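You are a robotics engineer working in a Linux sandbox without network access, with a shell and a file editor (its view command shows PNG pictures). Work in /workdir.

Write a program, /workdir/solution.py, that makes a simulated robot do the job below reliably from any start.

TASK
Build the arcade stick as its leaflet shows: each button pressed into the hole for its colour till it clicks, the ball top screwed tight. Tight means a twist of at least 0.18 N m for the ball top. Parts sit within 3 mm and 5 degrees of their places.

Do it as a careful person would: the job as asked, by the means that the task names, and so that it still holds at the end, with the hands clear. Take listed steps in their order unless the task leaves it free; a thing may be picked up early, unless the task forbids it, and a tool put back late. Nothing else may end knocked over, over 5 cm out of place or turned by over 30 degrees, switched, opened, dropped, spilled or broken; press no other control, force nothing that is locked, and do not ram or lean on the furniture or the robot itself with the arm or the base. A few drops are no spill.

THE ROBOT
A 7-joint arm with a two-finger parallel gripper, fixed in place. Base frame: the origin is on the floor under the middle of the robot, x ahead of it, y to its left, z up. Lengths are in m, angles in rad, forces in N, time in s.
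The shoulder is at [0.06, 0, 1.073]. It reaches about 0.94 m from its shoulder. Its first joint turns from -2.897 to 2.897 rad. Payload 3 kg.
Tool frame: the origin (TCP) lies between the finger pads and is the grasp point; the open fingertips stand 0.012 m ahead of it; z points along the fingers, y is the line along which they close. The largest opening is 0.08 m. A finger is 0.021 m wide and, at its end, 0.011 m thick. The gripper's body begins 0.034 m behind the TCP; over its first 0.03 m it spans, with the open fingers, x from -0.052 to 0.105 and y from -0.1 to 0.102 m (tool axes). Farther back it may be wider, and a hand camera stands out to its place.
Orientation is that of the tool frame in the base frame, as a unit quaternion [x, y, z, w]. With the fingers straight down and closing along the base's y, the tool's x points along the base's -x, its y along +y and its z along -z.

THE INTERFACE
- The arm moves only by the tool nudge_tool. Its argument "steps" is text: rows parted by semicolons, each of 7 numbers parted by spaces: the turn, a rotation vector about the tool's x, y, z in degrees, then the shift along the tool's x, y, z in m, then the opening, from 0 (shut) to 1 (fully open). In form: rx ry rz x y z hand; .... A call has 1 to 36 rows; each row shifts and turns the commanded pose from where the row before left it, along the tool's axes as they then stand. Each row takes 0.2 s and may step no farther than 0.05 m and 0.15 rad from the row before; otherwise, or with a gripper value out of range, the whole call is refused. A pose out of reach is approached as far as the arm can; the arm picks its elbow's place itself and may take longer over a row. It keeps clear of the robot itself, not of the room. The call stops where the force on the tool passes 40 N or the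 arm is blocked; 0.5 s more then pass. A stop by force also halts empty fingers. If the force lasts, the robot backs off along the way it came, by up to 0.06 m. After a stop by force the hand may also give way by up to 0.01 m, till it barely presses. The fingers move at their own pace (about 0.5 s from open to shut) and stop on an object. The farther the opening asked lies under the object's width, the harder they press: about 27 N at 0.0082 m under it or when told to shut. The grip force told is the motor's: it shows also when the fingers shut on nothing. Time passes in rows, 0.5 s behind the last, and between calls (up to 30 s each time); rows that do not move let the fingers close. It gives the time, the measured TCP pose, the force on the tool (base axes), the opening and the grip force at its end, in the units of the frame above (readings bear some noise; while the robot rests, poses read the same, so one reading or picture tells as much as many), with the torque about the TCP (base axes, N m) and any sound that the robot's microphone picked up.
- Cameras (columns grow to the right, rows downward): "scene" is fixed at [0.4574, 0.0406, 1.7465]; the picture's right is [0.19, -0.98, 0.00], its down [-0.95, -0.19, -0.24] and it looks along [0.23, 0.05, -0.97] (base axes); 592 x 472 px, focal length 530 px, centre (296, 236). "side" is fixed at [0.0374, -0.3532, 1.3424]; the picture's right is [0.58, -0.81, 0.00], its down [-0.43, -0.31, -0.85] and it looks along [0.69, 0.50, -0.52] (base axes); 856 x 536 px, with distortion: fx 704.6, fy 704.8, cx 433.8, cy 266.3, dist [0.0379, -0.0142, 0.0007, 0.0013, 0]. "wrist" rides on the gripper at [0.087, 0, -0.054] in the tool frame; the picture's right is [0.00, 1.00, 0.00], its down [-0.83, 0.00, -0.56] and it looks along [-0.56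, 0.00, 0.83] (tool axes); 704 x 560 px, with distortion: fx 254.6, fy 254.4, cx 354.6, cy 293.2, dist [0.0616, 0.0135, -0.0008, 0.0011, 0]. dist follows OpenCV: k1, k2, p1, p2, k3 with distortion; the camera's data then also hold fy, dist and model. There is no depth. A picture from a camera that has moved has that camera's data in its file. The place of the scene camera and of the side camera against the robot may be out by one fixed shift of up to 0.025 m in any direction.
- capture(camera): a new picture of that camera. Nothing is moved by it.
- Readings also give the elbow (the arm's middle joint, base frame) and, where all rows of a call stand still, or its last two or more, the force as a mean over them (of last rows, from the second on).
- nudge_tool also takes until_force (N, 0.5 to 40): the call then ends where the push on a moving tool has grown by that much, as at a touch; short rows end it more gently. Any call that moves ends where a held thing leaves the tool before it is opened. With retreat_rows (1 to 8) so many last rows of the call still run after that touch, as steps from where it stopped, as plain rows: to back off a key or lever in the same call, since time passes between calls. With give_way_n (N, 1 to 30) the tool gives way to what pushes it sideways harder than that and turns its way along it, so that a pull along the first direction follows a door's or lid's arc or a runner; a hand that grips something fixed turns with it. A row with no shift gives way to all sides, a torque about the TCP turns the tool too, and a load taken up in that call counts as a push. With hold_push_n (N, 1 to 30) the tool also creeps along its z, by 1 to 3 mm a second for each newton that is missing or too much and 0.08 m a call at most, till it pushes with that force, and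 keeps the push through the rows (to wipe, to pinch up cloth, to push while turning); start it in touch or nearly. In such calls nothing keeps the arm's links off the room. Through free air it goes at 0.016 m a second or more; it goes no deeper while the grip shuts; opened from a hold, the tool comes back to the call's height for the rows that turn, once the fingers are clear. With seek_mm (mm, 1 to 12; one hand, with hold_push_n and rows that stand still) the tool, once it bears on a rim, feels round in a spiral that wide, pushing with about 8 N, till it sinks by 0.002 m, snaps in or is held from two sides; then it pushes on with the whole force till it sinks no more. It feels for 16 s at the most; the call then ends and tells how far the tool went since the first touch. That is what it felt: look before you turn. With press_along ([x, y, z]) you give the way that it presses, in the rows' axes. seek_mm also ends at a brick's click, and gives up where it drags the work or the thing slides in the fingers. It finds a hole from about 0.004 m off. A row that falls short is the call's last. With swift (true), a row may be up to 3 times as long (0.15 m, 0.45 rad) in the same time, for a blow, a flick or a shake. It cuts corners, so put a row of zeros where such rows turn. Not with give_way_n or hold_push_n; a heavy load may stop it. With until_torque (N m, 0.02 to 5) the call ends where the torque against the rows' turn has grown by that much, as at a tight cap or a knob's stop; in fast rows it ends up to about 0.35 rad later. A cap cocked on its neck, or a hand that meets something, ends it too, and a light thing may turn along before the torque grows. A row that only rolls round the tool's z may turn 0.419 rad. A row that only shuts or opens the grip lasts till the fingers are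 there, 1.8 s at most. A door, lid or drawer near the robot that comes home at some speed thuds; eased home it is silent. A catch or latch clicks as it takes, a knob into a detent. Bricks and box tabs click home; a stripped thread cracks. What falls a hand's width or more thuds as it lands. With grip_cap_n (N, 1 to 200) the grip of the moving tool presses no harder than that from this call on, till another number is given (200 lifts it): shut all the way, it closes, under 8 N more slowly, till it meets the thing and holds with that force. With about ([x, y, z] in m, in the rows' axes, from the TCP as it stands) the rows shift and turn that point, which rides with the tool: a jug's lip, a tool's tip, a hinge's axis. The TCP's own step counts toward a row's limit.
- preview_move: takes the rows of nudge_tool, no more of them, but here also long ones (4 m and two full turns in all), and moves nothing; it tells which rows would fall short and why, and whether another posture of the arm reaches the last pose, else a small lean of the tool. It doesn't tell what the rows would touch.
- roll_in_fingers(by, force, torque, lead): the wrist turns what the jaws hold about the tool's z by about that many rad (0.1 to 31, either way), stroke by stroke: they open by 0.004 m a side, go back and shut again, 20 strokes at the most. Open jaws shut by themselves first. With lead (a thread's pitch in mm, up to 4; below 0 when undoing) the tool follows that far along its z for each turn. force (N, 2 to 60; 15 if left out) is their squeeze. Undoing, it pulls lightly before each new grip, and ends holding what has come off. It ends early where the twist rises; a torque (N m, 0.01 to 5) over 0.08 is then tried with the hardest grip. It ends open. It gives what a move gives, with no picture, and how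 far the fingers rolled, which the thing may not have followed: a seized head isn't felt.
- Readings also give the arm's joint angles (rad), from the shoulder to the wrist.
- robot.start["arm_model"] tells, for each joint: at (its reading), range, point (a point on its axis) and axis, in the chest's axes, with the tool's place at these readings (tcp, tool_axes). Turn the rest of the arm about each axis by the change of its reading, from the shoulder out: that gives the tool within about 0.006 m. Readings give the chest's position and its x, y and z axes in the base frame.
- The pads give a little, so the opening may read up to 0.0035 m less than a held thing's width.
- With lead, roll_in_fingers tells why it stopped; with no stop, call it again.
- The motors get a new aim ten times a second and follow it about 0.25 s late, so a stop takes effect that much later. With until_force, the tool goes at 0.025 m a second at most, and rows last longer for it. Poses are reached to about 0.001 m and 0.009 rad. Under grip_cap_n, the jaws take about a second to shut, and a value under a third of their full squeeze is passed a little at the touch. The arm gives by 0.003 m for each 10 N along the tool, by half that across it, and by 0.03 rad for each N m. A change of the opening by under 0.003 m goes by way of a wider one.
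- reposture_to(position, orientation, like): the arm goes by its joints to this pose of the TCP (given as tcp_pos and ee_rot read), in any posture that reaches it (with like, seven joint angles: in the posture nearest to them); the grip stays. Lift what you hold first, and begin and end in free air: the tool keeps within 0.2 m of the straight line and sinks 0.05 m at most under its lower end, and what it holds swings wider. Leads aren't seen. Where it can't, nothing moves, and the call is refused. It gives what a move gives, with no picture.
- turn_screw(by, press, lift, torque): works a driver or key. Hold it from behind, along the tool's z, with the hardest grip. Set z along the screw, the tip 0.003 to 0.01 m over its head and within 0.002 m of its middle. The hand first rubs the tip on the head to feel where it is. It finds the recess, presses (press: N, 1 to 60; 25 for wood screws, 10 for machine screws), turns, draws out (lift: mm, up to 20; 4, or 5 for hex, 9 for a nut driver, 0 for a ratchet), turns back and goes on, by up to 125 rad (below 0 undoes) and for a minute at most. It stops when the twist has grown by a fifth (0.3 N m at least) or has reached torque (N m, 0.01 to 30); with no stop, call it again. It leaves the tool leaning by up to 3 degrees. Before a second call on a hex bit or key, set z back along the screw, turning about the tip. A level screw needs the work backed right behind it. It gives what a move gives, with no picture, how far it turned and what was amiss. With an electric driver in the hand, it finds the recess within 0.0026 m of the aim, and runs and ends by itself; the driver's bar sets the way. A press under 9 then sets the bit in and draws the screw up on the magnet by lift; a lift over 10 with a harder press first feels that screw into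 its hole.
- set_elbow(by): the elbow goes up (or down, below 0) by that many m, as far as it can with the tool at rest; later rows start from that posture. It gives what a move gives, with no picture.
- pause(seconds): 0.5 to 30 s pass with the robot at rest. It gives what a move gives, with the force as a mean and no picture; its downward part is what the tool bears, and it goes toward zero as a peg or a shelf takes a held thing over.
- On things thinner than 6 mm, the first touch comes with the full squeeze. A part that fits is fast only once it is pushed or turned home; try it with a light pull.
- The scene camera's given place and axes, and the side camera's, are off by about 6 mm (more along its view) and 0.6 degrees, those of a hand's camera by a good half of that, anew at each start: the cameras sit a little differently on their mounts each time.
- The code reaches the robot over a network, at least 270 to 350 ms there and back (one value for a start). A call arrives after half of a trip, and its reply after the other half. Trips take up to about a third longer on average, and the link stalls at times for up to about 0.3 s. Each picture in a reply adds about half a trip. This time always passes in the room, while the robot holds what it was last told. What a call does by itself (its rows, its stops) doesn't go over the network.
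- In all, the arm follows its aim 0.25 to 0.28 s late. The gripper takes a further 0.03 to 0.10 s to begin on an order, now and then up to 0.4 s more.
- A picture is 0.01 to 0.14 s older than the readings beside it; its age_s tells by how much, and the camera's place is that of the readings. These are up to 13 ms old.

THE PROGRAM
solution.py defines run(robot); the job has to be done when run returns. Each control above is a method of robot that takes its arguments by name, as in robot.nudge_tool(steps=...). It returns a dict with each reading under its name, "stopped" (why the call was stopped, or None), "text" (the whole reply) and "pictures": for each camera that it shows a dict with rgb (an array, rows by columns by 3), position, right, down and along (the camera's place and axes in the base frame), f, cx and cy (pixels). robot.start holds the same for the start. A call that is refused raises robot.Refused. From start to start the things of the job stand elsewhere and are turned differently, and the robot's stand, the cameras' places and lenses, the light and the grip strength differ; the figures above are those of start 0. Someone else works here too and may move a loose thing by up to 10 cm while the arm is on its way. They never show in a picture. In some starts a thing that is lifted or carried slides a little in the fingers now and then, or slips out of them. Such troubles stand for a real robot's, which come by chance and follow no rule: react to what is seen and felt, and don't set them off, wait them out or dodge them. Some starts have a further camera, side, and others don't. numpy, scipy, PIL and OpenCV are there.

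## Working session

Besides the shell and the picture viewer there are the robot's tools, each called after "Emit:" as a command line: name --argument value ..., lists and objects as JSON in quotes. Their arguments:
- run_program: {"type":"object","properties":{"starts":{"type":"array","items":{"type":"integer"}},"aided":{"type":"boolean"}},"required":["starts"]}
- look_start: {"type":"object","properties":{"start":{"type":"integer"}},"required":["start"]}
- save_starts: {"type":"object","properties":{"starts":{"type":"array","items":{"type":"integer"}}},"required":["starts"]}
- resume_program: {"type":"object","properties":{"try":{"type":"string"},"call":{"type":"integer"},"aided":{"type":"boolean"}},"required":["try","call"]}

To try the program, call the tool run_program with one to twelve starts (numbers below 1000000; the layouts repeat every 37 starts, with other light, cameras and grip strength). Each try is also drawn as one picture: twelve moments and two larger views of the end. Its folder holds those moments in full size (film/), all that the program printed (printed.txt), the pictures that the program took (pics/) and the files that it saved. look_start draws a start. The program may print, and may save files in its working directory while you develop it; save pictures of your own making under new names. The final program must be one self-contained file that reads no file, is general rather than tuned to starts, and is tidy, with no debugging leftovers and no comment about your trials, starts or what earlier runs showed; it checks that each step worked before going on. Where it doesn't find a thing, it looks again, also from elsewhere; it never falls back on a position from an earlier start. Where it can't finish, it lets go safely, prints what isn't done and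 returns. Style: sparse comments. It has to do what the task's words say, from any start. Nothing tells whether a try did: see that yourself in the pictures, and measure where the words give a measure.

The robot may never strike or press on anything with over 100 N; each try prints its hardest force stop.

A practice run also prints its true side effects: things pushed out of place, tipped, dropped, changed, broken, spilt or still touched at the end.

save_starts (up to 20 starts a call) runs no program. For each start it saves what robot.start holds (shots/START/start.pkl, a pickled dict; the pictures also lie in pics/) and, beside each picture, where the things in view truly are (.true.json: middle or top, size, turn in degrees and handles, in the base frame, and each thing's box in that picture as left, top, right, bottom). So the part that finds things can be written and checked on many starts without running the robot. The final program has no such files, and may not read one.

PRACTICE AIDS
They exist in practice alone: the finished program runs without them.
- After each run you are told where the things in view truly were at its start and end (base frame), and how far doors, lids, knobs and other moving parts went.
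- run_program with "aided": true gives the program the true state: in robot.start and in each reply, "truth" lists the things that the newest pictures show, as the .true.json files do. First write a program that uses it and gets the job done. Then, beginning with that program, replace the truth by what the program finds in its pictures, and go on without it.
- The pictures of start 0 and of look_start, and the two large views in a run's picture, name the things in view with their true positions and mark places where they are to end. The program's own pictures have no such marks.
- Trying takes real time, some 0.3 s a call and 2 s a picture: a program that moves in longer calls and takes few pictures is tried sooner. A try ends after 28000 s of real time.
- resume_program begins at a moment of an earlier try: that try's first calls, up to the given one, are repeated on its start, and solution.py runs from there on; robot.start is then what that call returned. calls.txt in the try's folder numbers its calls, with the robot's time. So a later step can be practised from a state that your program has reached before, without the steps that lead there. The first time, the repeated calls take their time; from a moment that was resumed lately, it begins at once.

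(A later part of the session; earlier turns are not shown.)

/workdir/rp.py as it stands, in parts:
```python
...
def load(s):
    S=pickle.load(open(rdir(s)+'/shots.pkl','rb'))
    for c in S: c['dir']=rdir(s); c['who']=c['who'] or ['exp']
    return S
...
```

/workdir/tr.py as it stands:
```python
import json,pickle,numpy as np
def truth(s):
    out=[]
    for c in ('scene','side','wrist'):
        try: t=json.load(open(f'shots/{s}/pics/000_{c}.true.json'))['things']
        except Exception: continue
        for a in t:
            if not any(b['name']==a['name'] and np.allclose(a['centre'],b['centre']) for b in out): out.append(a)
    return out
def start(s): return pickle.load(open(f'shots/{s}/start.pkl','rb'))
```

View /workdir/runs/027_start6/film.png

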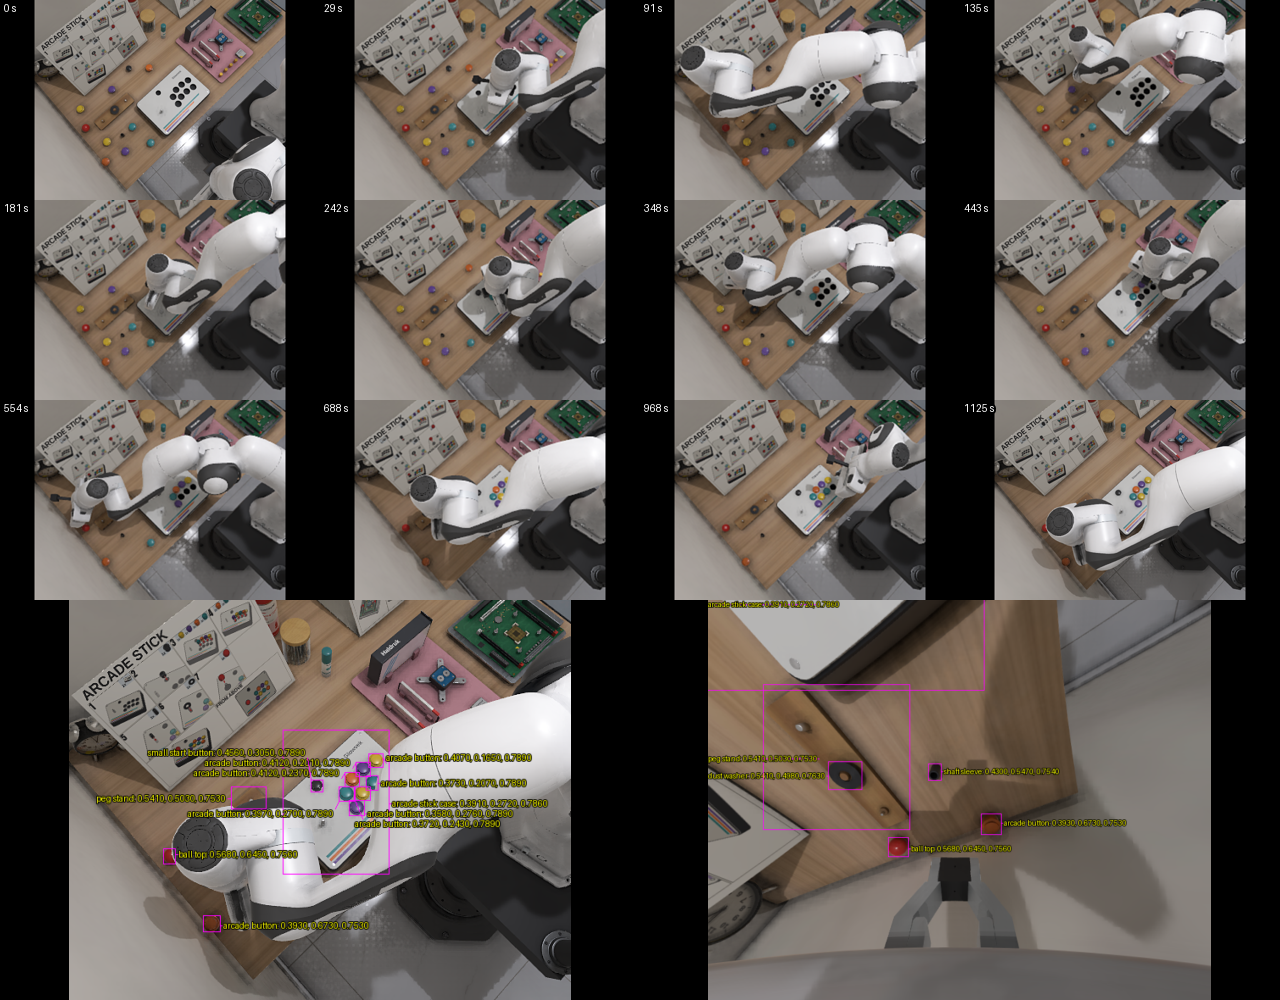

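```bash
cd /workdir && sed -n 1,420p src/a_see.py
```

```text
"""Assembles the arcade stick: nine buttons, then the shaft sleeve, the dust washer and the ball top.

All is measured with the wrist camera, which is first calibrated on the case's panel.
A tool pose is (x, y, z, yaw, pitch); the fingers always close along a level line.
"""
import copy
from dataclasses import dataclass, field, replace
from itertools import chain, product

import cv2
import numpy as np
from scipy.ndimage import map_coordinates
from scipy.spatial.transform import Rotation

MM = 0.001
UP = np.array([0.0, 0.0, 1.0])
USUAL_DESK_HEIGHT = 0.74
SIGHT_OFFSET = 1.4 * MM * UP  # the panel's edges look this much lower than they feel

# The case, in its own frame: x runs from the stick to the buttons, z up from the panel.
CASE_HALF = np.array([143, 98]) * MM
PANEL_HALF = np.array([141.8, 96.7]) * MM
CASE_HEIGHT = 53.6 * MM
HOLES = np.array([(-32, 66, 0), (2, 6, 0), (35.5, 20, 0), (71.5, 20, 0), (107.5, 14, 0),
                  (-5, -33, 0), (28.5, -19, 0), (64.5, -19, 0), (100.5, -25, 0)]) * MM
HOLE_RADII = np.array([12] + [15] * 8) * MM
STRIPES = np.array([(-130, 98, -62.4, -68.7), (-130, 54, -72.2, -78.5), (-130, 12, -82, -88.3)]) * MM
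SHAFT = np.array([-84.5, -8, 0]) * MM
SHAFT_HEIGHT = 37 * MM
BUTTON_DEPTH = 18 * MM
STAND_HALF = np.array([100, 27.5]) * MM
STAND_HEIGHT, PEG_HEIGHT, PEG_PITCH, WASHER_REST = 11 * MM, 27 * MM, 65 * MM, 22 * MM

# Chroma is (a, b) = (log R/G, log B/G) against the panel's white. A colour is where all its i*a + j*b > k.
WOOD = np.array([0.20, -0.23])
COLOURS = {"teal": [(-0.75, -0.66, 0.13), (-1, 0, -0.04)],
           "purple": [(0.75, 0.66, 0.20), (-0.3, 1, 0.02)],
           "red": [(1, 0, 0.55), (0.45, 1, 0), (0.2, -1, 0)],
           "orange": [(0.65, -0.76, 0.60), (-0.55, -1, 0), (1, 0.49, 0)],
           "yellow": [(0, -1, 0.56), (-1, -0.38, 0), (1, 0, -0.05)]}


class Shape:
    """A turned part, given as (height, radius) rings in mm from its underside up. Its foot stands in shade
    and mirrors the desk, so the outline there is trusted less."""

    def __init__(self, colour, rings, grip_height, foot=1.0):
        rings = np.array(rings) * MM
        self.colour, self.grip_height = colour, grip_height * MM
        self.height, self.radius = rings.max(0)
        self.points = np.concatenate([np.c_[r * circle(36), np.full(36, h - self.height / 2)] for h, r in rings])
        self.lean = (self.radius - rings[0, 1]) / self.height * 1.4  # of its axis, when it lies
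        self.trust = np.repeat(np.where(rings[:, 0] < 10 * MM, foot, 1.0), 36)

    def at(self, centre, axis=UP):
        mirror = axis + UP * np.copysign(1, axis[2])
        return centre + self.points @ (2 * np.outer(mirror, mirror) / (mirror @ mirror) - np.eye(3)) * np.sign(mirror[2])


@dataclass(eq=False)
class Part:
    kind: str
    centre: np.ndarray
    axis: np.ndarray = field(default_factory=UP.copy)
    match: float = 0.0
    blur: float = 4 * MM  # how far out its place may be
    sight: np.ndarray = None  # the way to the camera that first saw it here
    confirmed: bool = False  # seen at the same place from two sides
    picture: "View" = None  # the piece of that first picture

    @property
    def shape(self):
        return SHAPES.get(self.kind, SPHERE)

    @property
    def stands(self):
        return self.axis[2] > 0.95

    @property
    def points(self):
        return self.shape.at(self.centre, self.axis)


def unit(v):
    return v / np.linalg.norm(v, axis=-1, keepdims=True)


def distance(a, b):
    return float(np.linalg.norm(a[:2] - b[:2]))


def wrap(angle):
    return (angle + np.pi) % (2 * np.pi) - np.pi


def circle(n):
    angles = np.arange(n) * 2 * np.pi / n
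    return np.c_[np.cos(angles), np.sin(angles)]


def about_z(angle):
    c, s = np.cos(angle), np.sin(angle)
    return np.array([[c, -s, 0], [s, c, 0], [0, 0, 1]])


def lattice(*ticks):
    return np.stack(np.meshgrid(*ticks, indexing="ij"), -1).reshape(-1, len(ticks))


def to_world(frame, points):
    """A frame is (x, y, z, yaw)."""
    return frame[:3] + points @ about_z(frame[3]).T


def to_local(frame, points):
    return (points - frame[:3]) @ about_z(frame[3])


def box_distance(points, half):
    d = np.abs(points[..., :2]) - half
    return np.linalg.norm(np.maximum(d, 0), axis=-1) + np.minimum(d.max(-1), 0)


def prism(beside, above):
    """The distance to an upright solid from those to its side and to its top."""
    return np.where((beside > 0) & (above > 0), np.hypot(beside, above), np.maximum(beside, above))


def disc(radius):
    size = 2 * int(round(radius)) + 1
    return cv2.getStructuringElement(cv2.MORPH_ELLIPSE, (size, size))


def depth_inside(mask):
    return cv2.distanceTransform(mask.astype(np.uint8), cv2.DIST_L2, 5)


def opened(mask, radius):
    return cv2.morphologyEx(mask.astype(np.uint8), cv2.MORPH_OPEN, disc(radius)) > 0


def filled(mask, area):
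    """The mask with its gaps of less than that area filled in."""
    return ~large_patches(~mask, min(area, np.count_nonzero(~mask) / 2))


def convex_hull(mask):
    hull = cv2.convexHull(cv2.findNonZero(mask.astype(np.uint8)))
    return cv2.fillConvexPoly(np.zeros(mask.shape, np.uint8), hull, 1) > 0


def large_patches(mask, area):
    _, labels, stats, _ = cv2.connectedComponentsWithStats(mask.astype(np.uint8))
    return mask.astype(bool) & (stats[labels, cv2.CC_STAT_AREA] >= area)


BUTTON_RINGS = [(0, 14.3), (18, 14.7), (18, 16.5), (21, 16.5), (25.5, 12.3), (26, 8)]
BALL_RINGS = [(15.5 + 17.5 * np.sin(a), 17.5 * np.cos(a)) for a in np.radians(np.linspace(-62.3, 90, 17))]
SHAPES = {colour: Shape(colour, BUTTON_RINGS, 26.5, 0.4) for colour in ("teal", "orange", "purple", "yellow")}
SHAPES.update(start=Shape("black", [(h, r - 3) for h, r in BUTTON_RINGS], 26.5, 0.05),
              sleeve=Shape("black", [(0, 7), (28, 7)], 25, 0.3),
              washer=Shape("grey", [(0, 20), (2, 20)], 7),
              ball=Shape("red", BALL_RINGS, 18.5, 0.4))
SPHERE = Shape("red", [(17.5 + 17.5 * np.sin(a), 17.5 * np.cos(a)) for a in np.radians(np.linspace(-90, 90, 19))], 0)

# The leaflet's steps with each part's centre on the case: start button, far row, near row, then the shaft's parts.
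BUTTONS = ("start", "teal", "orange", "purple", "yellow", "purple", "yellow", "teal", "orange")
SEATS = [*zip(BUTTONS, HOLES - BUTTON_DEPTH * UP), ("sleeve", SHAFT), ("washer", SHAFT), ("ball", SHAFT + 28 * MM * UP)]
STEPS = [(kind, seat + SHAPES[kind].height / 2 * UP) for kind, seat in SEATS]


def finger_points(gap):
    """Surface points of both fingers in the tool frame."""
    outline = [(0, 12), (5.5, 12), (11, 12), (0, 4), (11, 4), (0, -4), (11, -4), (16, -4), (22, -4), (0, -13), (22, -13),
               (22, -23), (0, -34), (26, -34)]
    finger = np.array([(x, y + gap / 2 / MM, z) for x in (-10.5, 0, 10.5) for y, z in outline]) * MM
    return np.stack([finger, finger * [1, -1, 1]])


def panel_edges():
    """Points on the panel's edges, their normals towards the white, and which hole or flange each is on (or -1)."""
    rings = zip([*HOLES, *HOLES], [*HOLE_RADII, *HOLE_RADII + 1.5 * MM])
    pieces = [(hole[:2] + r * circle(24), circle(24), i) for i, (hole, r) in enumerate(rings)]

    def line(a, b, normal, inset):
        length = distance(np.array(a), np.array(b))
        t = np.linspace(inset, length - inset, max(2, int(length / (7 * MM))))[:, None] / length
        pieces.append((a + t * np.subtract(b, a), np.tile(normal, (len(t), 1)), -1))

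    x, y = PANEL_HALF
    for s in (-1, 1):
        line((-x, s * y), (x, s * y), (0, -s), 16 * MM)
        line((s * x, -y), (s * x, y), (-s, 0), 16 * MM)
    for left, right, top, bottom in STRIPES:
        line((left, top), (right, top), (0, 1), 8 * MM)
        line((left, bottom), (right, bottom), (0, -1), 10 * MM)
    points, normals = (np.concatenate([np.pad(p[k], ((0, 0), (0, 1))) for p in pieces]) for k in (0, 1))
    return points, normals, np.concatenate([np.full(len(p[0]), p[2]) for p in pieces])


EDGE_POINTS, EDGE_NORMALS, EDGE_RINGS = panel_edges()
ON_FLANGE = EDGE_RINGS >= len(HOLES)
CASE_CORNERS = lattice(CASE_HALF[0] * np.array([-1, 1]), CASE_HALF[1] * np.array([-1, 1]), [-CASE_HEIGHT, 0])


class View:
    """A wrist picture with its camera model and the pixels that the hand covers."""

    def __init__(self, picture, tool_position, tool_axes, gap):
        u, _, vt = np.linalg.svd(np.c_[picture["right"], picture["down"], picture["along"]])
        self.given = np.array(picture["position"], float), u @ vt
        self.focal = np.array([picture["f"], picture.get("fy", picture["f"])])
        self.middle = np.array([picture["cx"], picture["cy"]])
        self.dist = np.array(picture.get("dist", np.zeros(5)), float)
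        self.tool_position, self.tool_axes, self.gap = tool_position, tool_axes, gap
        rgb = picture["rgb"].astype(np.float32)
        self.whiteness = cv2.GaussianBlur(rgb.min(2), (0, 0), 0.5)
        self.rgb = cv2.GaussianBlur(rgb, (0, 0), 0.8)

    def aim(self, correction):
        position, axes = self.given
        self.position = position + axes @ correction[:3] + SIGHT_OFFSET
        self.axes = axes @ Rotation.from_rotvec(correction[3:]).as_matrix()

    def prepare(self, correction, white):
        self.aim(correction)
        balanced = self.rgb * (white.mean() / white).astype(np.float32)
        logs = np.log(balanced + 6)
        self.chroma = logs[..., [0, 2]] - logs[..., [1]]
        self.light = balanced.max(2)
        self.warmth = balanced[..., 0] - balanced[..., 2]
        self.neutral = np.linalg.norm(self.chroma, axis=2) < 0.13
        self.wood = np.linalg.norm(self.chroma - 1.25 * WOOD, axis=2) < 0.17
        self.level = np.percentile(self.light[self.wood], 70) if self.wood.mean() > 0.02 else np.median(self.light)
        self.wood &= self.light > 0.25 * self.level
        self.hand = self.cover(self.from_tool(finger_points(self.gap)), 3)
        self.hand[int(self.project(self.from_tool([0.022, 0, -0.034]))[1]):] = True
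        self.hidden, self.panel, self.panel_height = self.hand, self.hand, 0.0

    def from_tool(self, points):
        return self.tool_position + np.asarray(points) @ self.tool_axes.T

    def project(self, points):
        local = (points - self.position) @ self.axes
        xy = np.clip(local[..., :2] / np.maximum(local[..., 2:], 1e-4), -3, 3)
        x, y, r = xy[..., 0], xy[..., 1], (xy ** 2).sum(-1)
        k1, k2, p1, p2, k3 = self.dist
        gain = 1 + np.minimum(r, 4) * (k1 + np.minimum(r, 4) * (k2 + np.minimum(r, 4) * k3))
        bent = np.stack([x * gain + 2 * p1 * x * y + p2 * (r + 2 * x * x),
                         y * gain + 2 * p2 * x * y + p1 * (r + 2 * y * y)], -1)
        return bent * self.focal + self.middle

    def ray(self, pixel):
        normalised = ((np.asarray(pixel, float) - self.middle) / self.focal).reshape(1, 1, 2)
        return unit(self.axes @ np.append(cv2.undistortPoints(normalised, np.eye(3), self.dist).ravel(), 1))

    def on_plane(self, pixel, z):
        ray = self.ray(pixel)
        return self.position + ray * (z - self.position[2]) / min(ray[2], -1e-3)

    def scale(self, point):
        """Pixels to the metre at a point."""
        return self.focal[0] / np.maximum((point - self.position) @ self.axes[:, 2], 0.01)

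    def cover(self, solids, grow=0):
        """The pixels that convex solids, given by points, take up."""
        mask = np.zeros(self.light.shape, np.uint8)
        for points in solids:
            hull = cv2.convexHull(np.round(self.project(points) * 8).astype(np.int32))
            cv2.fillConvexPoly(mask, hull, 1, shift=3)
        return depth_inside(mask == 0) <= grow if grow else mask > 0

    def sample(self, image, points, outside=0.0):
        """An image's values where points (rows x columns x 3) are seen."""
        uv = self.project(points).astype(np.float32)
        return cv2.remap(image.astype(np.float32), uv[..., 0], uv[..., 1], cv2.INTER_LINEAR, borderValue=outside)

    def around(self, points, margin):
        """The piece of this view that shows the points, with the panel counted as hiding what is below it."""
        pixels, size = self.project(points), np.array(self.light.shape[::-1])
        low = np.clip(pixels.min(0) - margin, 0, size - 2).astype(int)
        high = np.clip(pixels.max(0) + margin, low + 2, size).astype(int)
        piece = copy.copy(self)
        piece.middle = self.middle - low
        for name, image in vars(self).items():
            if getattr(image, "shape", ())[:2] == self.light.shape:
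                setattr(piece, name, image[low[1]:high[1], low[0]:high[0]])
        if points[:, 2].max() < self.panel_height:
            piece.hidden = piece.hidden | piece.panel
        return piece

    def whites(self, grid, hidden):
        """A level raster with 1 where the picture is white, -1 where it is not and 0 where it shows nothing."""
        white = self.neutral & (self.light > 0.35 * np.percentile(self.light, 90))
        return self.sample((2.0 * white - 1) * ~hidden, grid.points)

    def mask(self, colour):
        light, hidden = self.light / self.level, self.hidden
        if colour in COLOURS:
            return np.all([self.chroma @ (i, j) > k for i, j, k in COLOURS[colour]], 0) & (light > 0.13) & ~hidden
        cold = self.warmth < 0.095 * self.level if colour == "black" else self.chroma @ unit(WOOD) < 0.17
        coloured = opened(self.mask("teal") | self.mask("purple"), 2)
        return cold & (light < 0.62) & (depth_inside(~coloured) > 3) & ~hidden


class Grid:
    """A square raster on a level plane."""

    def __init__(self, centre, z, half, step):
        ticks = np.arange(-half, half + step / 2, step)
        self.step, self.corner = step, np.array(centre[:2]) - half
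        self.points = lattice(centre[0] + ticks, centre[1] + ticks, [z]).reshape(len(ticks), len(ticks), 3)

    def read(self, image, points):
        index = np.moveaxis((points[..., :2] - self.corner) / self.step, -1, 0)
        return map_coordinates(image, index, order=1, mode="nearest")

    def distance_to(self, mask):
        return np.minimum(depth_inside(~mask) - depth_inside(mask), 1000) * self.step

    def search(self, image, pattern, half, turns, reach=np.inf):
        """The frame in which pattern(local points) agrees best with an image, and the agreement."""
        offsets = Grid((0, 0), 0, np.ceil(half / self.step) * self.step, self.step).points
        margin = len(offsets) // 2
        padded = np.pad(image.astype(np.float32), margin)
        too_far = np.linalg.norm(self.points - self.points.mean((0, 1)), axis=-1) > reach

        def attempt(yaw):
            scores = cv2.matchTemplate(padded, pattern(offsets @ about_z(yaw)).astype(np.float32), cv2.TM_CCORR)
            scores[too_far] = -1
            return float(scores.max()), np.append(self.points[np.unravel_index(scores.argmax(), scores.shape)], yaw)

        _, frame = max(map(attempt, turns), key=lambda found: found[0])
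        score, frame = max(map(attempt, frame[3] + np.radians(np.arange(-4, 5))), key=lambda found: found[0])
        return frame, score


def contrast(inside, outside):
    return inside / inside.sum() - outside / outside.sum()


def panel_pattern(points):
    x, y = points[..., 0], points[..., 1]
    marks = (np.linalg.norm(points[..., None, :] - HOLES, axis=-1) < HOLE_RADII).any(-1)
    for left, right, top, bottom in STRIPES:
        marks |= (x > left) & (x < right) & (y < top + MM) & (y > bottom - MM)
    edge = box_distance(points, PANEL_HALF)
    return contrast((edge < 0) & ~marks, 2.0 * marks + ((edge > 0) & (edge < 10 * MM)))


def stand_pattern(points):
    edge = box_distance(points, STAND_HALF)
    return contrast(edge < 0, (edge > 2 * MM) & (edge < 14 * MM))


def trace_edges(view, case, chosen, reach):
    """Where the chosen panel edges are in a picture, searching reach metres to both sides."""
    start = view.project(to_world(case, EDGE_POINTS[chosen]))
    span = view.project(to_world(case, EDGE_POINTS[chosen] + reach * EDGE_NORMALS[chosen])) - start
    tangent = view.project(to_world(case, EDGE_POINTS[chosen] + MM * np.cross(UP, EDGE_NORMALS[chosen]))) - start
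    normal = unit(tangent[:, ::-1] * [1, -1])
    normal *= np.sign((normal * span).sum(1))[:, None]
    t = np.linspace(-1, 1, 41) * np.maximum((normal * span).sum(1), 2.0)[:, None]
    dark, bright = (map_coordinates(view.whiteness, (start[:, None] + (t + d)[..., None] * normal[:, None]).T[::-1],
                                    order=1, mode="nearest").T for d in (-0.8, 0.8))
    rise = (bright - dark) / (bright.max(1, keepdims=True) + 10)
    peak = (rise * (1 - 0.3 * np.linspace(-1, 1, 41) ** 2)).argmax(1)[:, None]
    top, place = np.take_along_axis(rise, peak, 1), np.take_along_axis(t, peak, 1)
    weight = np.maximum(rise - 0.6 * top, 0) * (np.abs(t - place) < 2) + 1e-9
    found = start + ((weight * t).sum(1) / weight.sum(1))[:, None] * normal
    good = (top[:, 0] > 0.12) & (peak[:, 0] % 40 > 0)
    return chosen[good], found[good], normal[good]


def edge_errors(view, case, traced, bias):
    chosen, found, normal = traced
    return ((view.project(to_world(case, EDGE_POINTS[chosen])) - found) * normal).sum(1) - bias


def solve(errors, start, scale=0.5, rounds=8):
    """Robust least squares for parameters of the order of millimetres."""
    x = np.array(start, float)
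    for _ in range(rounds):
        now = errors(x)
        slopes = np.array([(errors(x + step) - now) * 100 for step in np.eye(len(x)) * MM / 100])
        weighted = slopes / (1 + (now / max(scale, np.median(np.abs(now)))) ** 2)
        step = np.linalg.solve(weighted @ slopes.T + 0.02 * np.eye(len(x)), weighted @ now)
        x -= step * MM
        if np.abs(step).max() < 0.02:
            break
    return x


def outline_fit(view, part, pose, start):
    """Fits pose(parameters) -> (centre, axis) of a part to the outline of its colour in a picture."""
    shape, directions, x = part.shape, circle(32), np.append(start, 0.0)
    piece = view.around(part.points, 16 * MM * view.scale(part.centre) + 8)
    mask, trust = piece.mask(shape.colour), np.maximum(shape.trust, pose(start)[1][2] < 0.95)
    for slack in (7 * MM, 4 * MM, 2.5 * MM):
        points = shape.at(*pose(x[:-1]))
        blob = mask & piece.cover([points], max(2, slack * piece.scale(part.centre)))
        blob = large_patches(opened(blob, 1), 0.1 * blob.sum())
        if blob.sum() < 10:
            return Part(part.kind, part.centre, part.axis)
        pixels, seen = piece.project(points), (np.argwhere(blob)[:, ::-1] @ directions.T).max(0) + 0.3
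        outermost = (pixels @ directions.T).argmax(0)
        beyond = np.round(pixels[outermost] + 3 * directions).T[::-1]
        weight = trust[outermost] * (1 - map_coordinates(piece.hidden.astype(np.uint8), beyond, order=0, cval=1))

        def errors(x):
            extent = (piece.project(shape.at(*pose(x[:-1]))) @ directions.T).max(0)
            return np.append((extent + x[-1] / MM - seen) * weight, [x[-1] / MM] * 2)

        x = solve(errors, x, 1.0, 4)
    fitted = Part(part.kind, *pose(x[:-1]))
    fitted.match = overlap(piece, mask, fitted)
    return fitted


def looks_dark(view, part, surroundings):
```

```bash
cd /workdir && sed -n 420,840p src/a_see.py
```

```text
def looks_dark(view, part, surroundings):
    """Tells a dark part from a shadow, and the washer from the others by its hole."""
    inside = view.cover([part.points]) & ~view.hidden & view.mask(part.shape.colour)
    if not inside.any():
        return False
    light, around = np.percentile(view.light[inside], 30), np.median(view.light[surroundings])
    middle = view.sample(view.mask("grey"), part.centre + np.array([[[0, 0, part.shape.height / 2 - 2 * MM]]]))[0, 0]
    if part.kind == "washer":
        return light < 0.8 * around and middle < 0.5 + 0.6 * (view.panel_height < part.centre[2])
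    return light < 0.55 * around and (part.kind == "sleeve" or not part.stands or middle > 0.5)


def overlap(view, mask, part):
    """How well a part's outline agrees with a mask, up to 1."""
    inside = view.cover([part.points])
    near = view.cover([part.points], max(3, 7 * MM * view.scale(part.centre))) & ~view.hidden
    near &= mask | ~inside | (depth_inside(inside) > 1)
    if part.stands:
        near &= mask | ~inside | view.cover([part.points[part.shape.trust > 0.1]])
    if (inside & near).sum() < 0.3 * inside.sum() or not (mask & inside).any():
        return 0.0
    common = 0.75 * (convex_hull(mask & inside) & near).sum() + 0.25 * (mask & inside).sum()
    return float(common / ((inside | mask) & near).sum())


def ball_hole(view, ball, others):
    """How clearly a picture shows the ball's threaded hole, and the ball's axis if that is the hole."""
    pixels = view.scale(ball.centre)
    piece = view.around(ball.points, 16 * MM * pixels)
    covered = piece.hidden | piece.cover([part.points for part in others])
    sphere = outline_fit(view, Part("sphere", ball.centre), lambda x: (x, UP), ball.centre)
    if pixels < 850 or sphere.match < 0.75 or covered[piece.cover([sphere.points])].any():
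        return 0.0, UP
    inside = convex_hull(piece.mask("red") & piece.cover([sphere.points], 1))
    red = piece.rgb[..., 0] * inside
    darkness = 1 - (red + 5) / (cv2.morphologyEx(red, cv2.MORPH_CLOSE, disc(4.5 * MM * pixels)) + 5)
    darkness = cv2.GaussianBlur(darkness * (depth_inside(inside) > 1), (0, 0), 0.5 * MM * pixels)
    _, deepest, _, pixel = cv2.minMaxLoc(darkness)
    _, labels = cv2.connectedComponents((darkness >= 0.6 * deepest).astype(np.uint8))
    ray = piece.ray(np.argwhere(labels == labels[pixel[::-1]]).mean(0)[::-1])
    aside = np.cross(ray, np.cross(view.position - sphere.centre, ray))
    return deepest, unit(ray * np.sqrt(max((15.5 * MM) ** 2 - aside @ aside, (3 * MM) ** 2)) - aside)


class Scene:
    """What is known of the desk and the things on it."""

    def __init__(self):
        self.correction, self.edge_bias, self.white = np.zeros(6), 0.0, np.ones(3)
        self.desk = USUAL_DESK_HEIGHT
        self.case = self.stand = self.grid = self.walls = self.votes = None
        self.loose, self.sightings, self.case_in_doubt = [], [], False
        self.done, self.may_lie = 0, {"sleeve"}
        self.ball_axis, self.ball_evidence = UP, 0.33

    def prepare(self, view):
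        view.prepare(self.correction, self.white)
        return view

    def fitted_parts(self):
        return [Part(kind, to_world(self.case, local)) for kind, local in STEPS[:self.done]]

    def fitted_solids(self, case):
        return [to_world(case, np.maximum(SHAPES[kind].at(local), [-1, -1, 0])) for kind, local in STEPS[:self.done]]

    def case_solids(self):
        shaft = to_world(self.case, SHAFT + lattice([-0.005, 0.005], [-0.005, 0.005], [0, SHAFT_HEIGHT]))
        return [to_world(self.case, CASE_CORNERS), shaft] + self.fitted_solids(self.case)

    def visible_edges(self, view, case, hidden):
        fitted, points = view.cover(self.fitted_solids(case)), to_world(case, EDGE_POINTS)
        blocked = depth_inside(~hidden) <= 3
        blocked[:6] = blocked[:, :6] = blocked[:, -6:] = True
        behind_fitted = np.where(ON_FLANGE, view.sample(fitted, to_world(case, EDGE_POINTS + 2 * MM * EDGE_NORMALS)[None]),
                                 view.sample(depth_inside(~fitted) <= 3, points[None]))
        clear = (view.sample(blocked, points[None], 1.0) + behind_fitted)[0] == 0
        taken = (EDGE_RINGS >= 0) & (EDGE_RINGS % len(HOLES) < self.done)
        facing = (unit(to_local(case, view.position) - EDGE_POINTS) * EDGE_NORMALS).sum(1) > -0.1
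        return np.flatnonzero(clear & np.where(ON_FLANGE, taken & facing, ~taken))

    def fit_case(self, view, case, hidden, free=(0, 1, 3)):
        """Refines a frame of the case; also gives the share of its edges that agree, and the traced edges."""
        case, free = case.copy(), list(free)
        for reach in (6 * MM, 4 * MM, 2.5 * MM, 1.5 * MM):
            chosen = self.visible_edges(view, case, hidden)
            crosswise = np.abs(EDGE_NORMALS[:, 0]) > 0.7
            if min(crosswise[chosen].sum(), (~crosswise[chosen]).sum()) < 10:
                return case, 0.0, None
            traced = trace_edges(view, case, chosen, reach)
            if len(traced[0]) < 15:
                return case, 0.0, None
            case += solve(lambda x: edge_errors(view, case + x @ np.eye(4)[free], traced, self.edge_bias),
                          np.zeros(len(free))) @ np.eye(4)[free]
        tolerance = 0.8 + 0.5 * MM * view.scale(to_world(case, EDGE_POINTS[traced[0]]))
        agreeing = traced[0][np.abs(edge_errors(view, case, traced, self.edge_bias)) < tolerance]
        return case, min(group[agreeing].sum() / group[chosen].sum() for group in (crosswise, ~crosswise)), traced

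    def search_case(self, view, hidden, free=(0, 1, 3)):
        z = self.desk + CASE_HEIGHT
        height = view.position[2] - z
        grid = Grid(view.position + view.axes[:, 2] * min(height, 0.3), z, min(0.25 + height, 0.6), 4 * MM)
        frame, _ = grid.search(view.whites(grid, hidden), panel_pattern, 0.19, np.radians(np.arange(0, 360, 6)))
        return self.fit_case(view, frame, hidden, free)

    def locate_case(self, view, held=None):
        """Follows the case, which may have been moved. Tells whether it could be measured."""
        hidden = view.hand | view.cover([held.points] if held else [], 4)
        case, share, _ = self.fit_case(view, self.case, hidden)
        self.case_in_doubt = False
        if share < 0.8:
            grid = Grid(self.case, self.case[2], 0.3, 4 * MM)
            image = view.whites(grid, hidden)
            frame, score = grid.search(image, panel_pattern, 0.19, self.case[3:], 0.12)
            gain = score - (image * panel_pattern(to_local(self.case, grid.points))).sum()
            fits = [(case, share), self.fit_case(view, frame, hidden)[:2], self.search_case(view, hidden)[:2]]
            case, share = max(fits, key=lambda fit: fit[1])
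            self.case_in_doubt = share <= 0.6 and gain > 0.08
        if share > 0.6:
            self.case = case
        return share > 0.6

    def take_white(self, view):
        """Takes the light's colour from the panel, or from the grey hand before the case is found."""
        colours = view.rgb[depth_inside(view.hand) > 6]
        if self.case is not None:
            points = lattice(np.linspace(-0.12, 0.12, 25), np.linspace(-0.05, 0.08, 14), [0])
            colours = view.sample(view.rgb, to_world(self.case, points)[None])[0]
        colours = colours[(colours.min(1) > 0.6 * np.median(colours)) & (colours.max(1) < 245)]
        if len(colours) > 20:
            self.white = np.median(colours / colours.mean(1, keepdims=True), 0)

    def calibrate(self, views, traced):
        """Fits the camera's mount, the case and the desk's height to several views of the panel."""
        def errors(x):
            for view in views:
                view.aim(x[4:10])
            pixels = [edge_errors(view, x[:4], edges, x[10] / MM) for view, edges in zip(views, traced)]
            return np.concatenate(pixels + [x[4:7] / 0.01, x[7:10] / 0.02])

        x = solve(errors, np.r_[self.case, self.correction, 0.0], 8.0)
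        for _ in range(2):
            x = solve(errors, x)
            errors(x)
            traced = [trace_edges(v, x[:4], self.visible_edges(v, x[:4], v.hand), 2 * MM) for v in views]
        worst = max(np.median(np.abs(edge_errors(v, x[:4], e, x[10] / MM))) for v, e in zip(views, traced))
        if worst < 0.6:
            self.case, self.correction, self.edge_bias = x[:4], x[4:10], x[10] / MM
            self.desk = x[2] - CASE_HEIGHT
        return worst < 0.6

    def floor_under(self, point, kind=None):
        """The height at which a part of this kind rests at this place."""
        if box_distance(to_local(self.case, point), PANEL_HALF) < 0:
            return self.case[2]
        if self.stand is not None and box_distance(to_local(self.stand, point), STAND_HALF) < 0:
            on_peg = kind == "washer" and distance(point, self.stand) < 28 * MM
            return self.desk + (WASHER_REST if on_peg else STAND_HEIGHT)
        return self.desk

    def hole_outlines(self):
        return [to_world(self.case, hole + np.c_[r * circle(24), np.zeros(24)]) for hole, r in zip(HOLES, HOLE_RADII)]

    def hide_known(self, view, held=None):
        """Marks the pixels in which no loose part can be made out."""
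        panel = to_world(self.case, CASE_CORNERS[1::2] * [0.96, 0.94, 0])
        view.panel, view.panel_height = view.cover([panel]), self.case[2]
        sides = view.cover(self.case_solids()[:1], 2) & ~view.panel
        known = self.hole_outlines() + self.case_solids()[1:] + ([held.points] if held else [])
        view.hidden = view.hand | sides | view.cover(known, 2)

    def shows_in_place(self, view, step):
        """Whether a picture shows a step's part at its place on the case."""
        kind, local = STEPS[step]
        colour, points = SHAPES[kind].colour, to_world(self.case, SHAPES[kind].at(local))
        piece = view.around(points, 12 * MM * view.scale(points[0]))
        others = [solid for other, solid in enumerate(self.fitted_solids(self.case)) if other != step]
        piece.hidden = piece.hand | piece.cover(others * (kind != "ball") + self.hole_outlines() * (kind == "start"))
        inside = piece.cover([points[points[:, 2] > self.case[2] - MM]]) & ~piece.hidden
        around = piece.cover([points], 9 * MM * view.scale(points[0])) & ~piece.hidden
        if inside.sum() < 12:
            return False
        dark = piece.light < 0.6 * np.percentile(piece.light[around], 70)
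        return (piece.mask(colour) & (dark | (colour in COLOURS)))[inside].mean() > 0.45

    def count_loose(self, kind):
        return sum(needed == kind for needed, _ in STEPS[self.done:])

    def detect(self, view, among_clutter=False):
        """The loose parts that a picture shows."""
        found, highlight = [], (20 * MM * view.focal[0] / (view.position[2] - self.desk)) ** 2
        for colour in [*COLOURS, "black", "grey"]:
            kinds = [kind for kind in SHAPES if SHAPES[kind].colour == colour and self.count_loose(kind)]
            depth = depth_inside(filled(view.mask(colour), highlight))
            for _ in range(40 if kinds else 0):
                _, radius, _, pixel = cv2.minMaxLoc(depth)
                if radius < 1.9:
                    break
                cv2.circle(depth, pixel, int(1.8 * radius + 2), 0, -1)
                found += [self.identify(view, kind, pixel, radius, among_clutter) for kind in kinds]
        kept = []
        for part in sorted(filter(None, found), key=lambda p: -p.match):
            if all(distance(part.centre, other.centre) > 18 * MM for other in kept):
                kept.append(part)
        return kept

    def identify(self, view, kind, pixel, radius, among_clutter):
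        """The part of this kind that a blob is, if it has the size and shape and stands free."""
        shape = SHAPES[kind]
        spot = view.on_plane(pixel, self.case[2] + shape.height / 2)
        if box_distance(to_local(self.case, spot), PANEL_HALF) > 0:
            spot = view.on_plane(pixel, self.desk + 18 * MM)
        spot = view.on_plane(pixel, self.floor_under(spot, kind) + shape.height / 2)
        pixels, sight = view.scale(spot), unit(view.position - spot)
        if not 0.45 < (radius + 0.5) / pixels / shape.radius < 1.45 or sight[2] < 0.5:
            return None
        if kind != "washer" and self.floor_under(spot, "washer") > self.floor_under(spot):
            return None
        piece = view.around(shape.at(spot), 14 * MM * pixels + 5)
        ring = piece.cover([shape.at(spot)], 12 * MM * pixels + 2) & ~piece.hidden
        ring &= ~piece.cover([shape.at(spot)], 4 * MM * pixels + 1)
        ground = piece.wood | (np.linalg.norm(piece.chroma, axis=2) > 0.45) | piece.panel
        if not ring.any() or ground[ring].mean() < 0.4 or not (among_clutter or self.in_open(view, spot)):
            return None
        part = self.fit_resting(view, Part(kind, spot))
        if part.match < (0.6 if among_clutter else 0.7) or self.shown(view, part) < 0.7:
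            return None
        if shape.colour not in COLOURS and not looks_dark(piece, part, ring):
            return None
        part.sight, part.picture = sight, piece
        part.blur = 10 * MM * (1.05 - part.match) + 1 / pixels / sight[2]
        return part

    def shown(self, view, part):
        """The share of a part's place that a picture shows."""
        piece = view.around(part.points, 2)
        inside = piece.cover([part.points]) & ~piece.hidden
        return inside.sum() / max(cv2.contourArea(cv2.convexHull(view.project(part.points).astype(np.float32))), 1)

    def fit_resting(self, view, part):
        """Fits a part that rests on something: standing, or lying if that agrees clearly better."""
        shape, floor = part.shape, self.floor_under(part.centre, part.kind)
        upright = outline_fit(view, part, lambda x: (np.append(x, floor + shape.height / 2), UP), part.centre[:2])
        old = next((old for old in self.loose if old.kind == part.kind and distance(old.centre, part.centre) < 0.02), None)
        if part.kind not in self.may_lie or not (0.35 < upright.match < 0.88 or old and not old.stands):
            return upright

        def lying(x):
            axis = unit(about_z(x[2] * 50)[:, 0] + shape.lean * UP)
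            return np.append(x[:2], floor - shape.at(0, axis)[:, 2].min()), axis

        turns = np.radians(np.arange(0, 180 if part.kind == "sleeve" else 360, 60)) / 50
        fallen = max((outline_fit(view, part, lying, np.append(upright.centre[:2], turn)) for turn in turns),
                     key=lambda fit: fit.match)
        lead = fallen.match - upright.match
        if old and old.picture and old.sight @ unit(view.position - part.centre) < 0.975:
            mask = old.picture.mask(shape.colour)
            lead += overlap(old.picture, mask, fallen) - overlap(old.picture, mask, upright)
            if not old.stands:
                lead = max(lead, overlap(old.picture, mask, old) + self.agreement(view, old)
                           - overlap(old.picture, mask, upright) - upright.match)
        end_on = (fallen.axis[:2] @ unit((view.position - part.centre)[:2])) ** 2
        return fallen if lead > 0.06 + 0.1 * end_on * (old is None or old.stands) else upright

    def agreement(self, view, part):
        piece = view.around(part.points, 10 * MM * view.scale(part.centre))
        return overlap(piece, piece.mask(part.shape.colour), part)

    def in_open(self, view, point):
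        """Whether a point is over the desk, with no clutter between it and the camera."""
        if self.walls is None:
            return True
        sight = point + np.linspace(0, 1, 40)[:, None] * (view.position - point)
        return self.grid.read(self.off_desk, point[None])[0] < -10 * MM and np.min(self.clutter_gaps(sight)) > 9 * MM

    def locate_stand(self, view):
        grid = Grid(self.case, self.desk + STAND_HEIGHT, 0.55, 3 * MM)
        usable = view.wood & ~view.hand & ~view.cover(self.case_solids(), 4)
        tint = np.clip((-view.chroma[..., 1] - 0.5 * view.chroma[..., 0] - 0.13) / 0.13, 0, 1)
        image = view.sample((2 * tint - 1) * usable, grid.points)
        frame, score = grid.search(image, stand_pattern, 0.12, np.radians(np.arange(0, 180, 6)))
        before = -1 if self.stand is None else (image * stand_pattern(to_local(self.stand, grid.points))).sum()
        if score > max(0.7, before + 0.1):
            self.stand = frame

    def update(self, view, held=None):
        """Takes in a picture; tells whether the case could be measured in it."""
        case_seen = self.locate_case(view, held)
        self.locate_stand(view)
        self.hide_known(view, held)
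        found = self.detect(view)
        for ball in [part for part in found if part.kind == "ball"]:
            self.follow_ball(view, ball)
        for old in self.loose:
            new = next((part for part in found if distance(part.centre, old.centre) < 18 * MM), None)
            if new is not None:
                found[found.index(new)] = self.merge(view, old, new)
            elif self.count_loose(old.kind) and not self.is_gone(view, old):
                found.append(old)
        self.loose = found
        return case_seen

    def lose(self, kind):
        """Notes that a part may have fallen any way up."""
        if kind == "ball":
            self.ball_axis, self.ball_evidence = UP, 0.33
        elif kind != "washer":
            self.may_lie.add(kind)

    def follow_ball(self, view, ball):
        evidence, axis = ball_hole(view, ball, [part for part in self.loose if part.kind != "ball"])
        if evidence > self.ball_evidence:
            self.ball_axis, self.ball_evidence = axis, evidence

    def merge(self, view, old, new):
        """What to believe of two sightings at nearly one place."""
        old.blur += 0.1 * MM
        if old.kind == new.kind and old.stands == new.stands and distance(old.centre, new.centre) < old.blur + new.blur:
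            confirmed, sharper = old.confirmed or old.sight @ new.sight < 0.975, min(old, new, key=lambda part: part.blur)
            sharper.sight, sharper.picture, sharper.confirmed = old.sight, old.picture, confirmed
            return sharper
        still_fits = self.agreement(view, old) > new.match - 0.2
        return old if old.confirmed and old.blur < new.blur and still_fits else new

    def is_gone(self, view, part):
        if self.shown(view, part) < 0.7 or view.scale(part.centre) * part.shape.radius < 4:
            return False
        piece = view.around(part.points, 2)
        return piece.mask(part.shape.colour)[piece.cover([part.points])].mean() < 0.15

    def gather(self, view):
        """Adds what a picture shows of the desk's top to the evidence for the map."""
        if self.grid is None:
            self.grid = Grid(self.case, self.desk, 0.72, 4 * MM)
            self.votes = np.zeros((5, *self.grid.points.shape[:2]))
        points = self.grid.points
        sight = view.sample(~(view.hand | view.cover(self.case_solids(), 2)), points) > 0.9
        sight &= unit(view.position - points)[..., 2] > 0.35
        glare = (np.linalg.norm(view.chroma - 0.6 * WOOD, axis=2) < 0.08) & (view.light > view.level)
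        masks = view.wood, view.wood | glare, view.neutral & (view.light > 0.4 * view.level), ~view.neutral & ~view.wood
        self.votes += [sight * view.sample(mask, points) for mask in masks] + [sight]
        self.hide_known(view)
        self.sightings += self.detect(view, among_clutter=True)

    def map_desk(self, shoulder):
        """Finds the desk's edges and sorts what else stands on it by how high it may be."""
        grid, (wood, bare, pale, tinted, seen) = self.grid, self.votes
        top = large_patches(opened(wood > 0.6 * seen, 3), 0.01 / grid.step ** 2)
        rim = grid.points[top & (depth_inside(top) < 1.5) & (depth_inside(seen > 0) > 3)][:, :2]
        if len(rim) < 100:
            return False
        reach = rim @ circle(1440).T
        along = circle(1440)[np.exp((reach - reach.max(0)) / (3 * MM)).sum(0).argmax()]
        normals = np.array([along, -along, along[::-1] * [1, -1], along[::-1] * [-1, 1]])
        limits = np.sort(grid.points[top][:, :2] @ normals.T, 0)[-20]
        front = np.argmax(normals @ shoulder[:2] - limits)
        closed = np.arange(4) != front
        self.walls = normals[closed], limits[closed] + 10 * MM  # a wall may stand at any edge but the front
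        self.off_desk = (grid.points[..., :2] @ normals.T - limits).max(-1)

        other = (self.off_desk < -12 * MM) & (seen > 0) & (bare < 0.6)
        other &= box_distance(to_local(self.case, grid.points), CASE_HALF) > 12 * MM
        for part in self.sightings:
            if sum(p.kind == part.kind and distance(p.centre, part.centre) < 7 * MM for p in self.sightings) > 1:
                other &= np.linalg.norm(grid.points[..., :2] - part.centre[:2], axis=-1) > part.shape.radius + 18 * MM
        mat, sheet = (grid.distance_to(large_patches(opened(other & (votes > 0.6 * seen), 1), 0.012 / grid.step ** 2))
                      for votes in (tinted, pale))
        sheet = filled(sheet < 12 * MM, np.inf) & other & (mat > 0.08)
        mat = grid.distance_to(filled(mat < 8 * MM, np.inf)) + 8 * MM
        self.map_sheets(opened(sheet, 2), -normals[front])
        self.to_mat, self.to_tall = mat, grid.distance_to(opened(other & (mat > 0) & (self.to_sheet > 0), 2))
        return True

    def map_sheets(self, cells, ahead):
        """A leaflet leans back from its front edge, over all the desk behind it."""
        depth, across = np.moveaxis(self.grid.points[..., :2] @ np.array([ahead, ahead[::-1] * [1, -1]]).T, -1, 0)
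        lane = ((across - across.min()) / self.grid.step).astype(int)
        edge = np.full(lane.max() + 1, 9.0)
        np.minimum.at(edge, lane[cells], depth[cells])
        self.to_sheet = self.grid.distance_to(depth >= edge[lane])
        lanes = np.arange(len(edge)) * self.grid.step
        self.past_sheet_edge = depth - (edge + 0.25 * np.abs(lanes[:, None] - lanes)).min(1)[lane]

    def clutter_gaps(self, points):
        """Distances from points to the mat, to tall clutter and to the leaning leaflets."""
        height = points[..., 2] - self.desk
        mat, tall, sheet, past = (self.grid.read(image, points)
                                  for image in (self.to_mat, self.to_tall, self.to_sheet, self.past_sheet_edge))
        return [prism(mat, height - 0.04), prism(tall, height - 0.17),
                np.maximum(prism(sheet, height - 0.28), 0.43 * height - 0.9 * past)]

    def room_gaps(self, points):
        """Distances from points to the walls and the clutter."""
        if self.walls is None:
            return [np.ones(points.shape[:-1])]
        normals, limits = self.walls
        return [(limits - points[..., :2] @ normals.T).min(-1), *self.clutter_gaps(points)]

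    def gaps(self, points, but=None):
        """The least distance from each set of points to each kind of obstacle, less a margin for error."""
        def post(base, radius, top):
            return prism(np.linalg.norm(points[..., :2] - base[:2], axis=-1) - radius, z - top)

        def parts(some):
            return np.min([np.ones(z.shape)] + [post(p.centre, np.linalg.norm((p.points - p.centre)[:, :2], axis=1).max(),
                                                     p.points[:, 2].max()) for p in some if p is not but], 0)

        z, panel = points[..., 2], self.case[2]
        gaps = [gap - 5 * MM for gap in self.room_gaps(points)]
        gaps += [z - self.desk - MM, parts(self.loose) - 1.5 * MM, parts(self.fitted_parts()) - MM,
                 prism(box_distance(to_local(self.case, points), CASE_HALF + 2 * MM), z - panel - 2 * MM),
                 post(to_world(self.case, SHAFT), 6 * MM, panel + SHAFT_HEIGHT + 2 * MM)]
        if self.stand is not None:
            board = prism(box_distance(to_local(self.stand, points), STAND_HALF + 2 * MM), z - self.desk - STAND_HEIGHT)
            pegs = [post(to_world(self.stand, np.array([k * PEG_PITCH, 0, 0])), 9 * MM, self.desk + PEG_HEIGHT)
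                    for k in (-1, 0, 1)]
            gaps.append(np.min([board, *pegs], 0) - MM)
        return np.stack([gap.min(-1) for gap in gaps], -1)
```

```bash
cd /workdir && cat d10.py | head -40; cat fz.py; python - <<'E'
import pickle, numpy as np
for s in (6,31,94,15,35,28):
    m = pickle.load(open(f'runs/027_start{s}/map.pkl','rb')); print(s, m['walls'])
E
```

```text
from rp import *
from tr import start
def remap(s,upto=99):
    S=load(s); sc=None
    for c in [c for c in S if c['who'][0]=='survey' or c['who'][1:]==['tour']][:upto]:
        s2,v=view(c,mp=False)
        if sc is None: sc=s2
        sc.locate_case(v); sc.locate_stand(v); sc.gather(v)
    sc.map_desk(np.array([.06,0,1.073])); return sc
if __name__=='__main__':
    ims=[]
    for s in sys.argv[1:]:
        sc=remap(s); wood,_,_,_,seen=sc.votes
        ims+=[np.dstack([np.clip(wood/np.maximum(seen,1),0,1)*255,(wood>.6)*160,(sc.off_desk<0)*120]).astype(np.uint8)[::-1,::-1]]
        print(s,sc.walls[1]*1000)
    S=load(sys.argv[1]); c=S[10]; sc,v=view(c); im=rgb(c)[...,::-1].copy(); im[v.wood]//=2; ims.append(cv2.resize(im,(361,361)))
    cv2.imwrite('v/a.png',mont([np.ascontiguousarray(i) for i in ims],4))
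"""offline feasibility harness: mk(layout) -> Builder with true scene"""
import sys,pickle,glob,os,time
from tr import truth,start
ns={}
for p in ('a_see','b_arm','c_job'): exec(compile(open(f'/workdir/src/{p}.py').read(),p,'exec'),ns)
globals().update({k:v for k,v in ns.items() if not k.startswith('__')})
np.set_printoptions(suppress=True,precision=1,linewidth=200)
M=pickle.load(open('runs/025_start10/map.pkl','rb')); G0=Grid(M['corner']+.72,.74,.72,4*MM)
REF={'glue stick':(.775,.065),'memory stick':(.548,.019),'thumb nut':(.425,.02),'cotton bud pot':(.87,.08)}
def allT(L):
    T=truth(L)
    for s in range(200,240):
        if s%37==L: T+=[a for a in truth(s) if not any(b['name']==a['name'] and np.allclose(a['centre'],b['centre'],atol=.003) for b in T)]
    return T
class Fake:
    class Refused(Exception): pass
def mk(L):
    T=allT(L); r=Fake(); r.start=start(L); b=Builder(r); sc=b.scene
    for n,ref in REF.items():
        c=[a for a in T if a['name']==n]
        if c:
            yaw=np.radians(round(c[0]['yaw']/45)*45+90); R=about_z(yaw); a=max(c,key=lambda a:np.array(a['centre'])@R[:,1]); fr=np.r_[np.array(a['centre'])[:2]-R[:2,:2]@ref,0,yaw]; break
    else: return None
    g=lambda n:[a for a in T if a['name']==n]
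    a=g('arcade stick case')[0]; sc.case=np.r_[a['centre'][:2],.7936,np.radians(a['yaw'])]
    w=g('dust washer')[0]; a=(g('peg stand') or [w])[0]; sc.stand=np.r_[a['centre'][:2],.751,np.radians(a['yaw'])]
    sc.grid=Grid(sc.case,.74,.72,4*MM); loc=to_local(fr,sc.grid.points)
    for k in ('to_mat','to_tall','to_sheet','past_sheet_edge','off_desk'): setattr(sc,k,G0.read(M[k],loc))
    N=M['walls'][0]@R[:2,:2].T; sc.walls=N,M['walls'][1]+N@fr[:2]; b.frame=fr
    B=g('arcade button')
    sc.loose=[Part(k,np.array(a['centre'])) for k,a in zip(BUTTONS[1:],B)]
    for k,n in (('start','small start button'),('sleeve','shaft sleeve'),('washer','dust washer'),('ball','ball top')):
        a=g(n)[0]; sc.loose.append(Part(k,np.array(a['centre']),UP if a['tilt']<45 or k=='ball' else about_z(np.radians(a['yaw']+SLEEVE_OFF))[:,0]))
    for p in sc.loose: p.confirmed=True
    b.nb=len(B); b.leaflet=[to_local(fr,np.array(a['centre']))*1000 for a in g('leaflet')]
    put(b,b.hub()); return b
SLEEVE_OFF=90
def put(b,pose):
    arm=b.arm; br=arm.bearing(pose); arm.joints=np.array([br,-.2,0,2.2,0,1.1,br-pose[3]])
    _,_,j=arm.foresee(np.tile(pose,(1,4,1))); arm.joints=j[0]; arm.position=pose[:3]; arm.axes=tool_axes(pose)
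def one(L):
    b=mk(L)
    if b is None: return '%d no ref'%L
    sc=b.scene; out='%2d nb%d leaf%s'%(L,b.nb,b.leaflet)
    for k,_ in STEPS:
        parts=[p for p in sc.loose if p.kind==k]
        if not parts: continue
        try:
            part,ax,gap,route=b.plan_grasp(parts); m=b.gaps(route[-1:],gap,part)[0]*1000; m[4]=99
            if m.min()<3: out+=' %s:%d@%.0f'%(k,m.argmin(),m.min())
        except Setback: part=parts[0]; out+=' %s:BLOCKED'%k
        sc.loose.remove(part); sc.done+=1
    return out
if __name__=='__main__':
    import multiprocessing as mp
    for o in mp.Pool(2).imap(one,[int(a) for a in sys.argv[1:]] or range(37)): print(o,flush=True)
6 (array([[ 1.0000000e+00, -1.2246468e-16],
       [ 1.2246468e-16,  1.0000000e+00],
       [-1.2246468e-16, -1.0000000e+00]]), array([0.95195861, 0.69171269, 0.46028731]))
31 (array([[ 0.70401472,  0.71018538],
       [-0.71018538,  0.70401472],
       [ 0.71018538, -0.70401472]]), array([0.99873814, 0.43969543, 0.77761877]))
94 (array([[ 1.0000000e+00, -1.2246468e-16],
       [ 1.2246468e-16,  1.0000000e+00],
       [-1.2246468e-16, -1.0000000e+00]]), array([1.00188945, 0.6417719 , 0.5742281 ]))
15 (array([[ 1.0000000e+00, -1.2246468e-16],
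       [ 1.2246468e-16,  1.0000000e+00],
       [-1.2246468e-16, -1.0000000e+00]]), array([0.95575217, 0.591066  , 0.608934  ]))
35 (array([[ 0.70710678, -0.70710678],
       [ 0.70710678,  0.70710678],
       [-0.70710678, -0.70710678]]), array([0.95066083, 0.69018998, 0.52623469]))
28 (array([[-6.123234e-17, -1.000000e+00],
       [ 1.000000e+00, -6.123234e-17],
       [-1.000000e+00,  6.123234e-17]]), array([0.95406958, 0.69018807, 0.52581193]))
```

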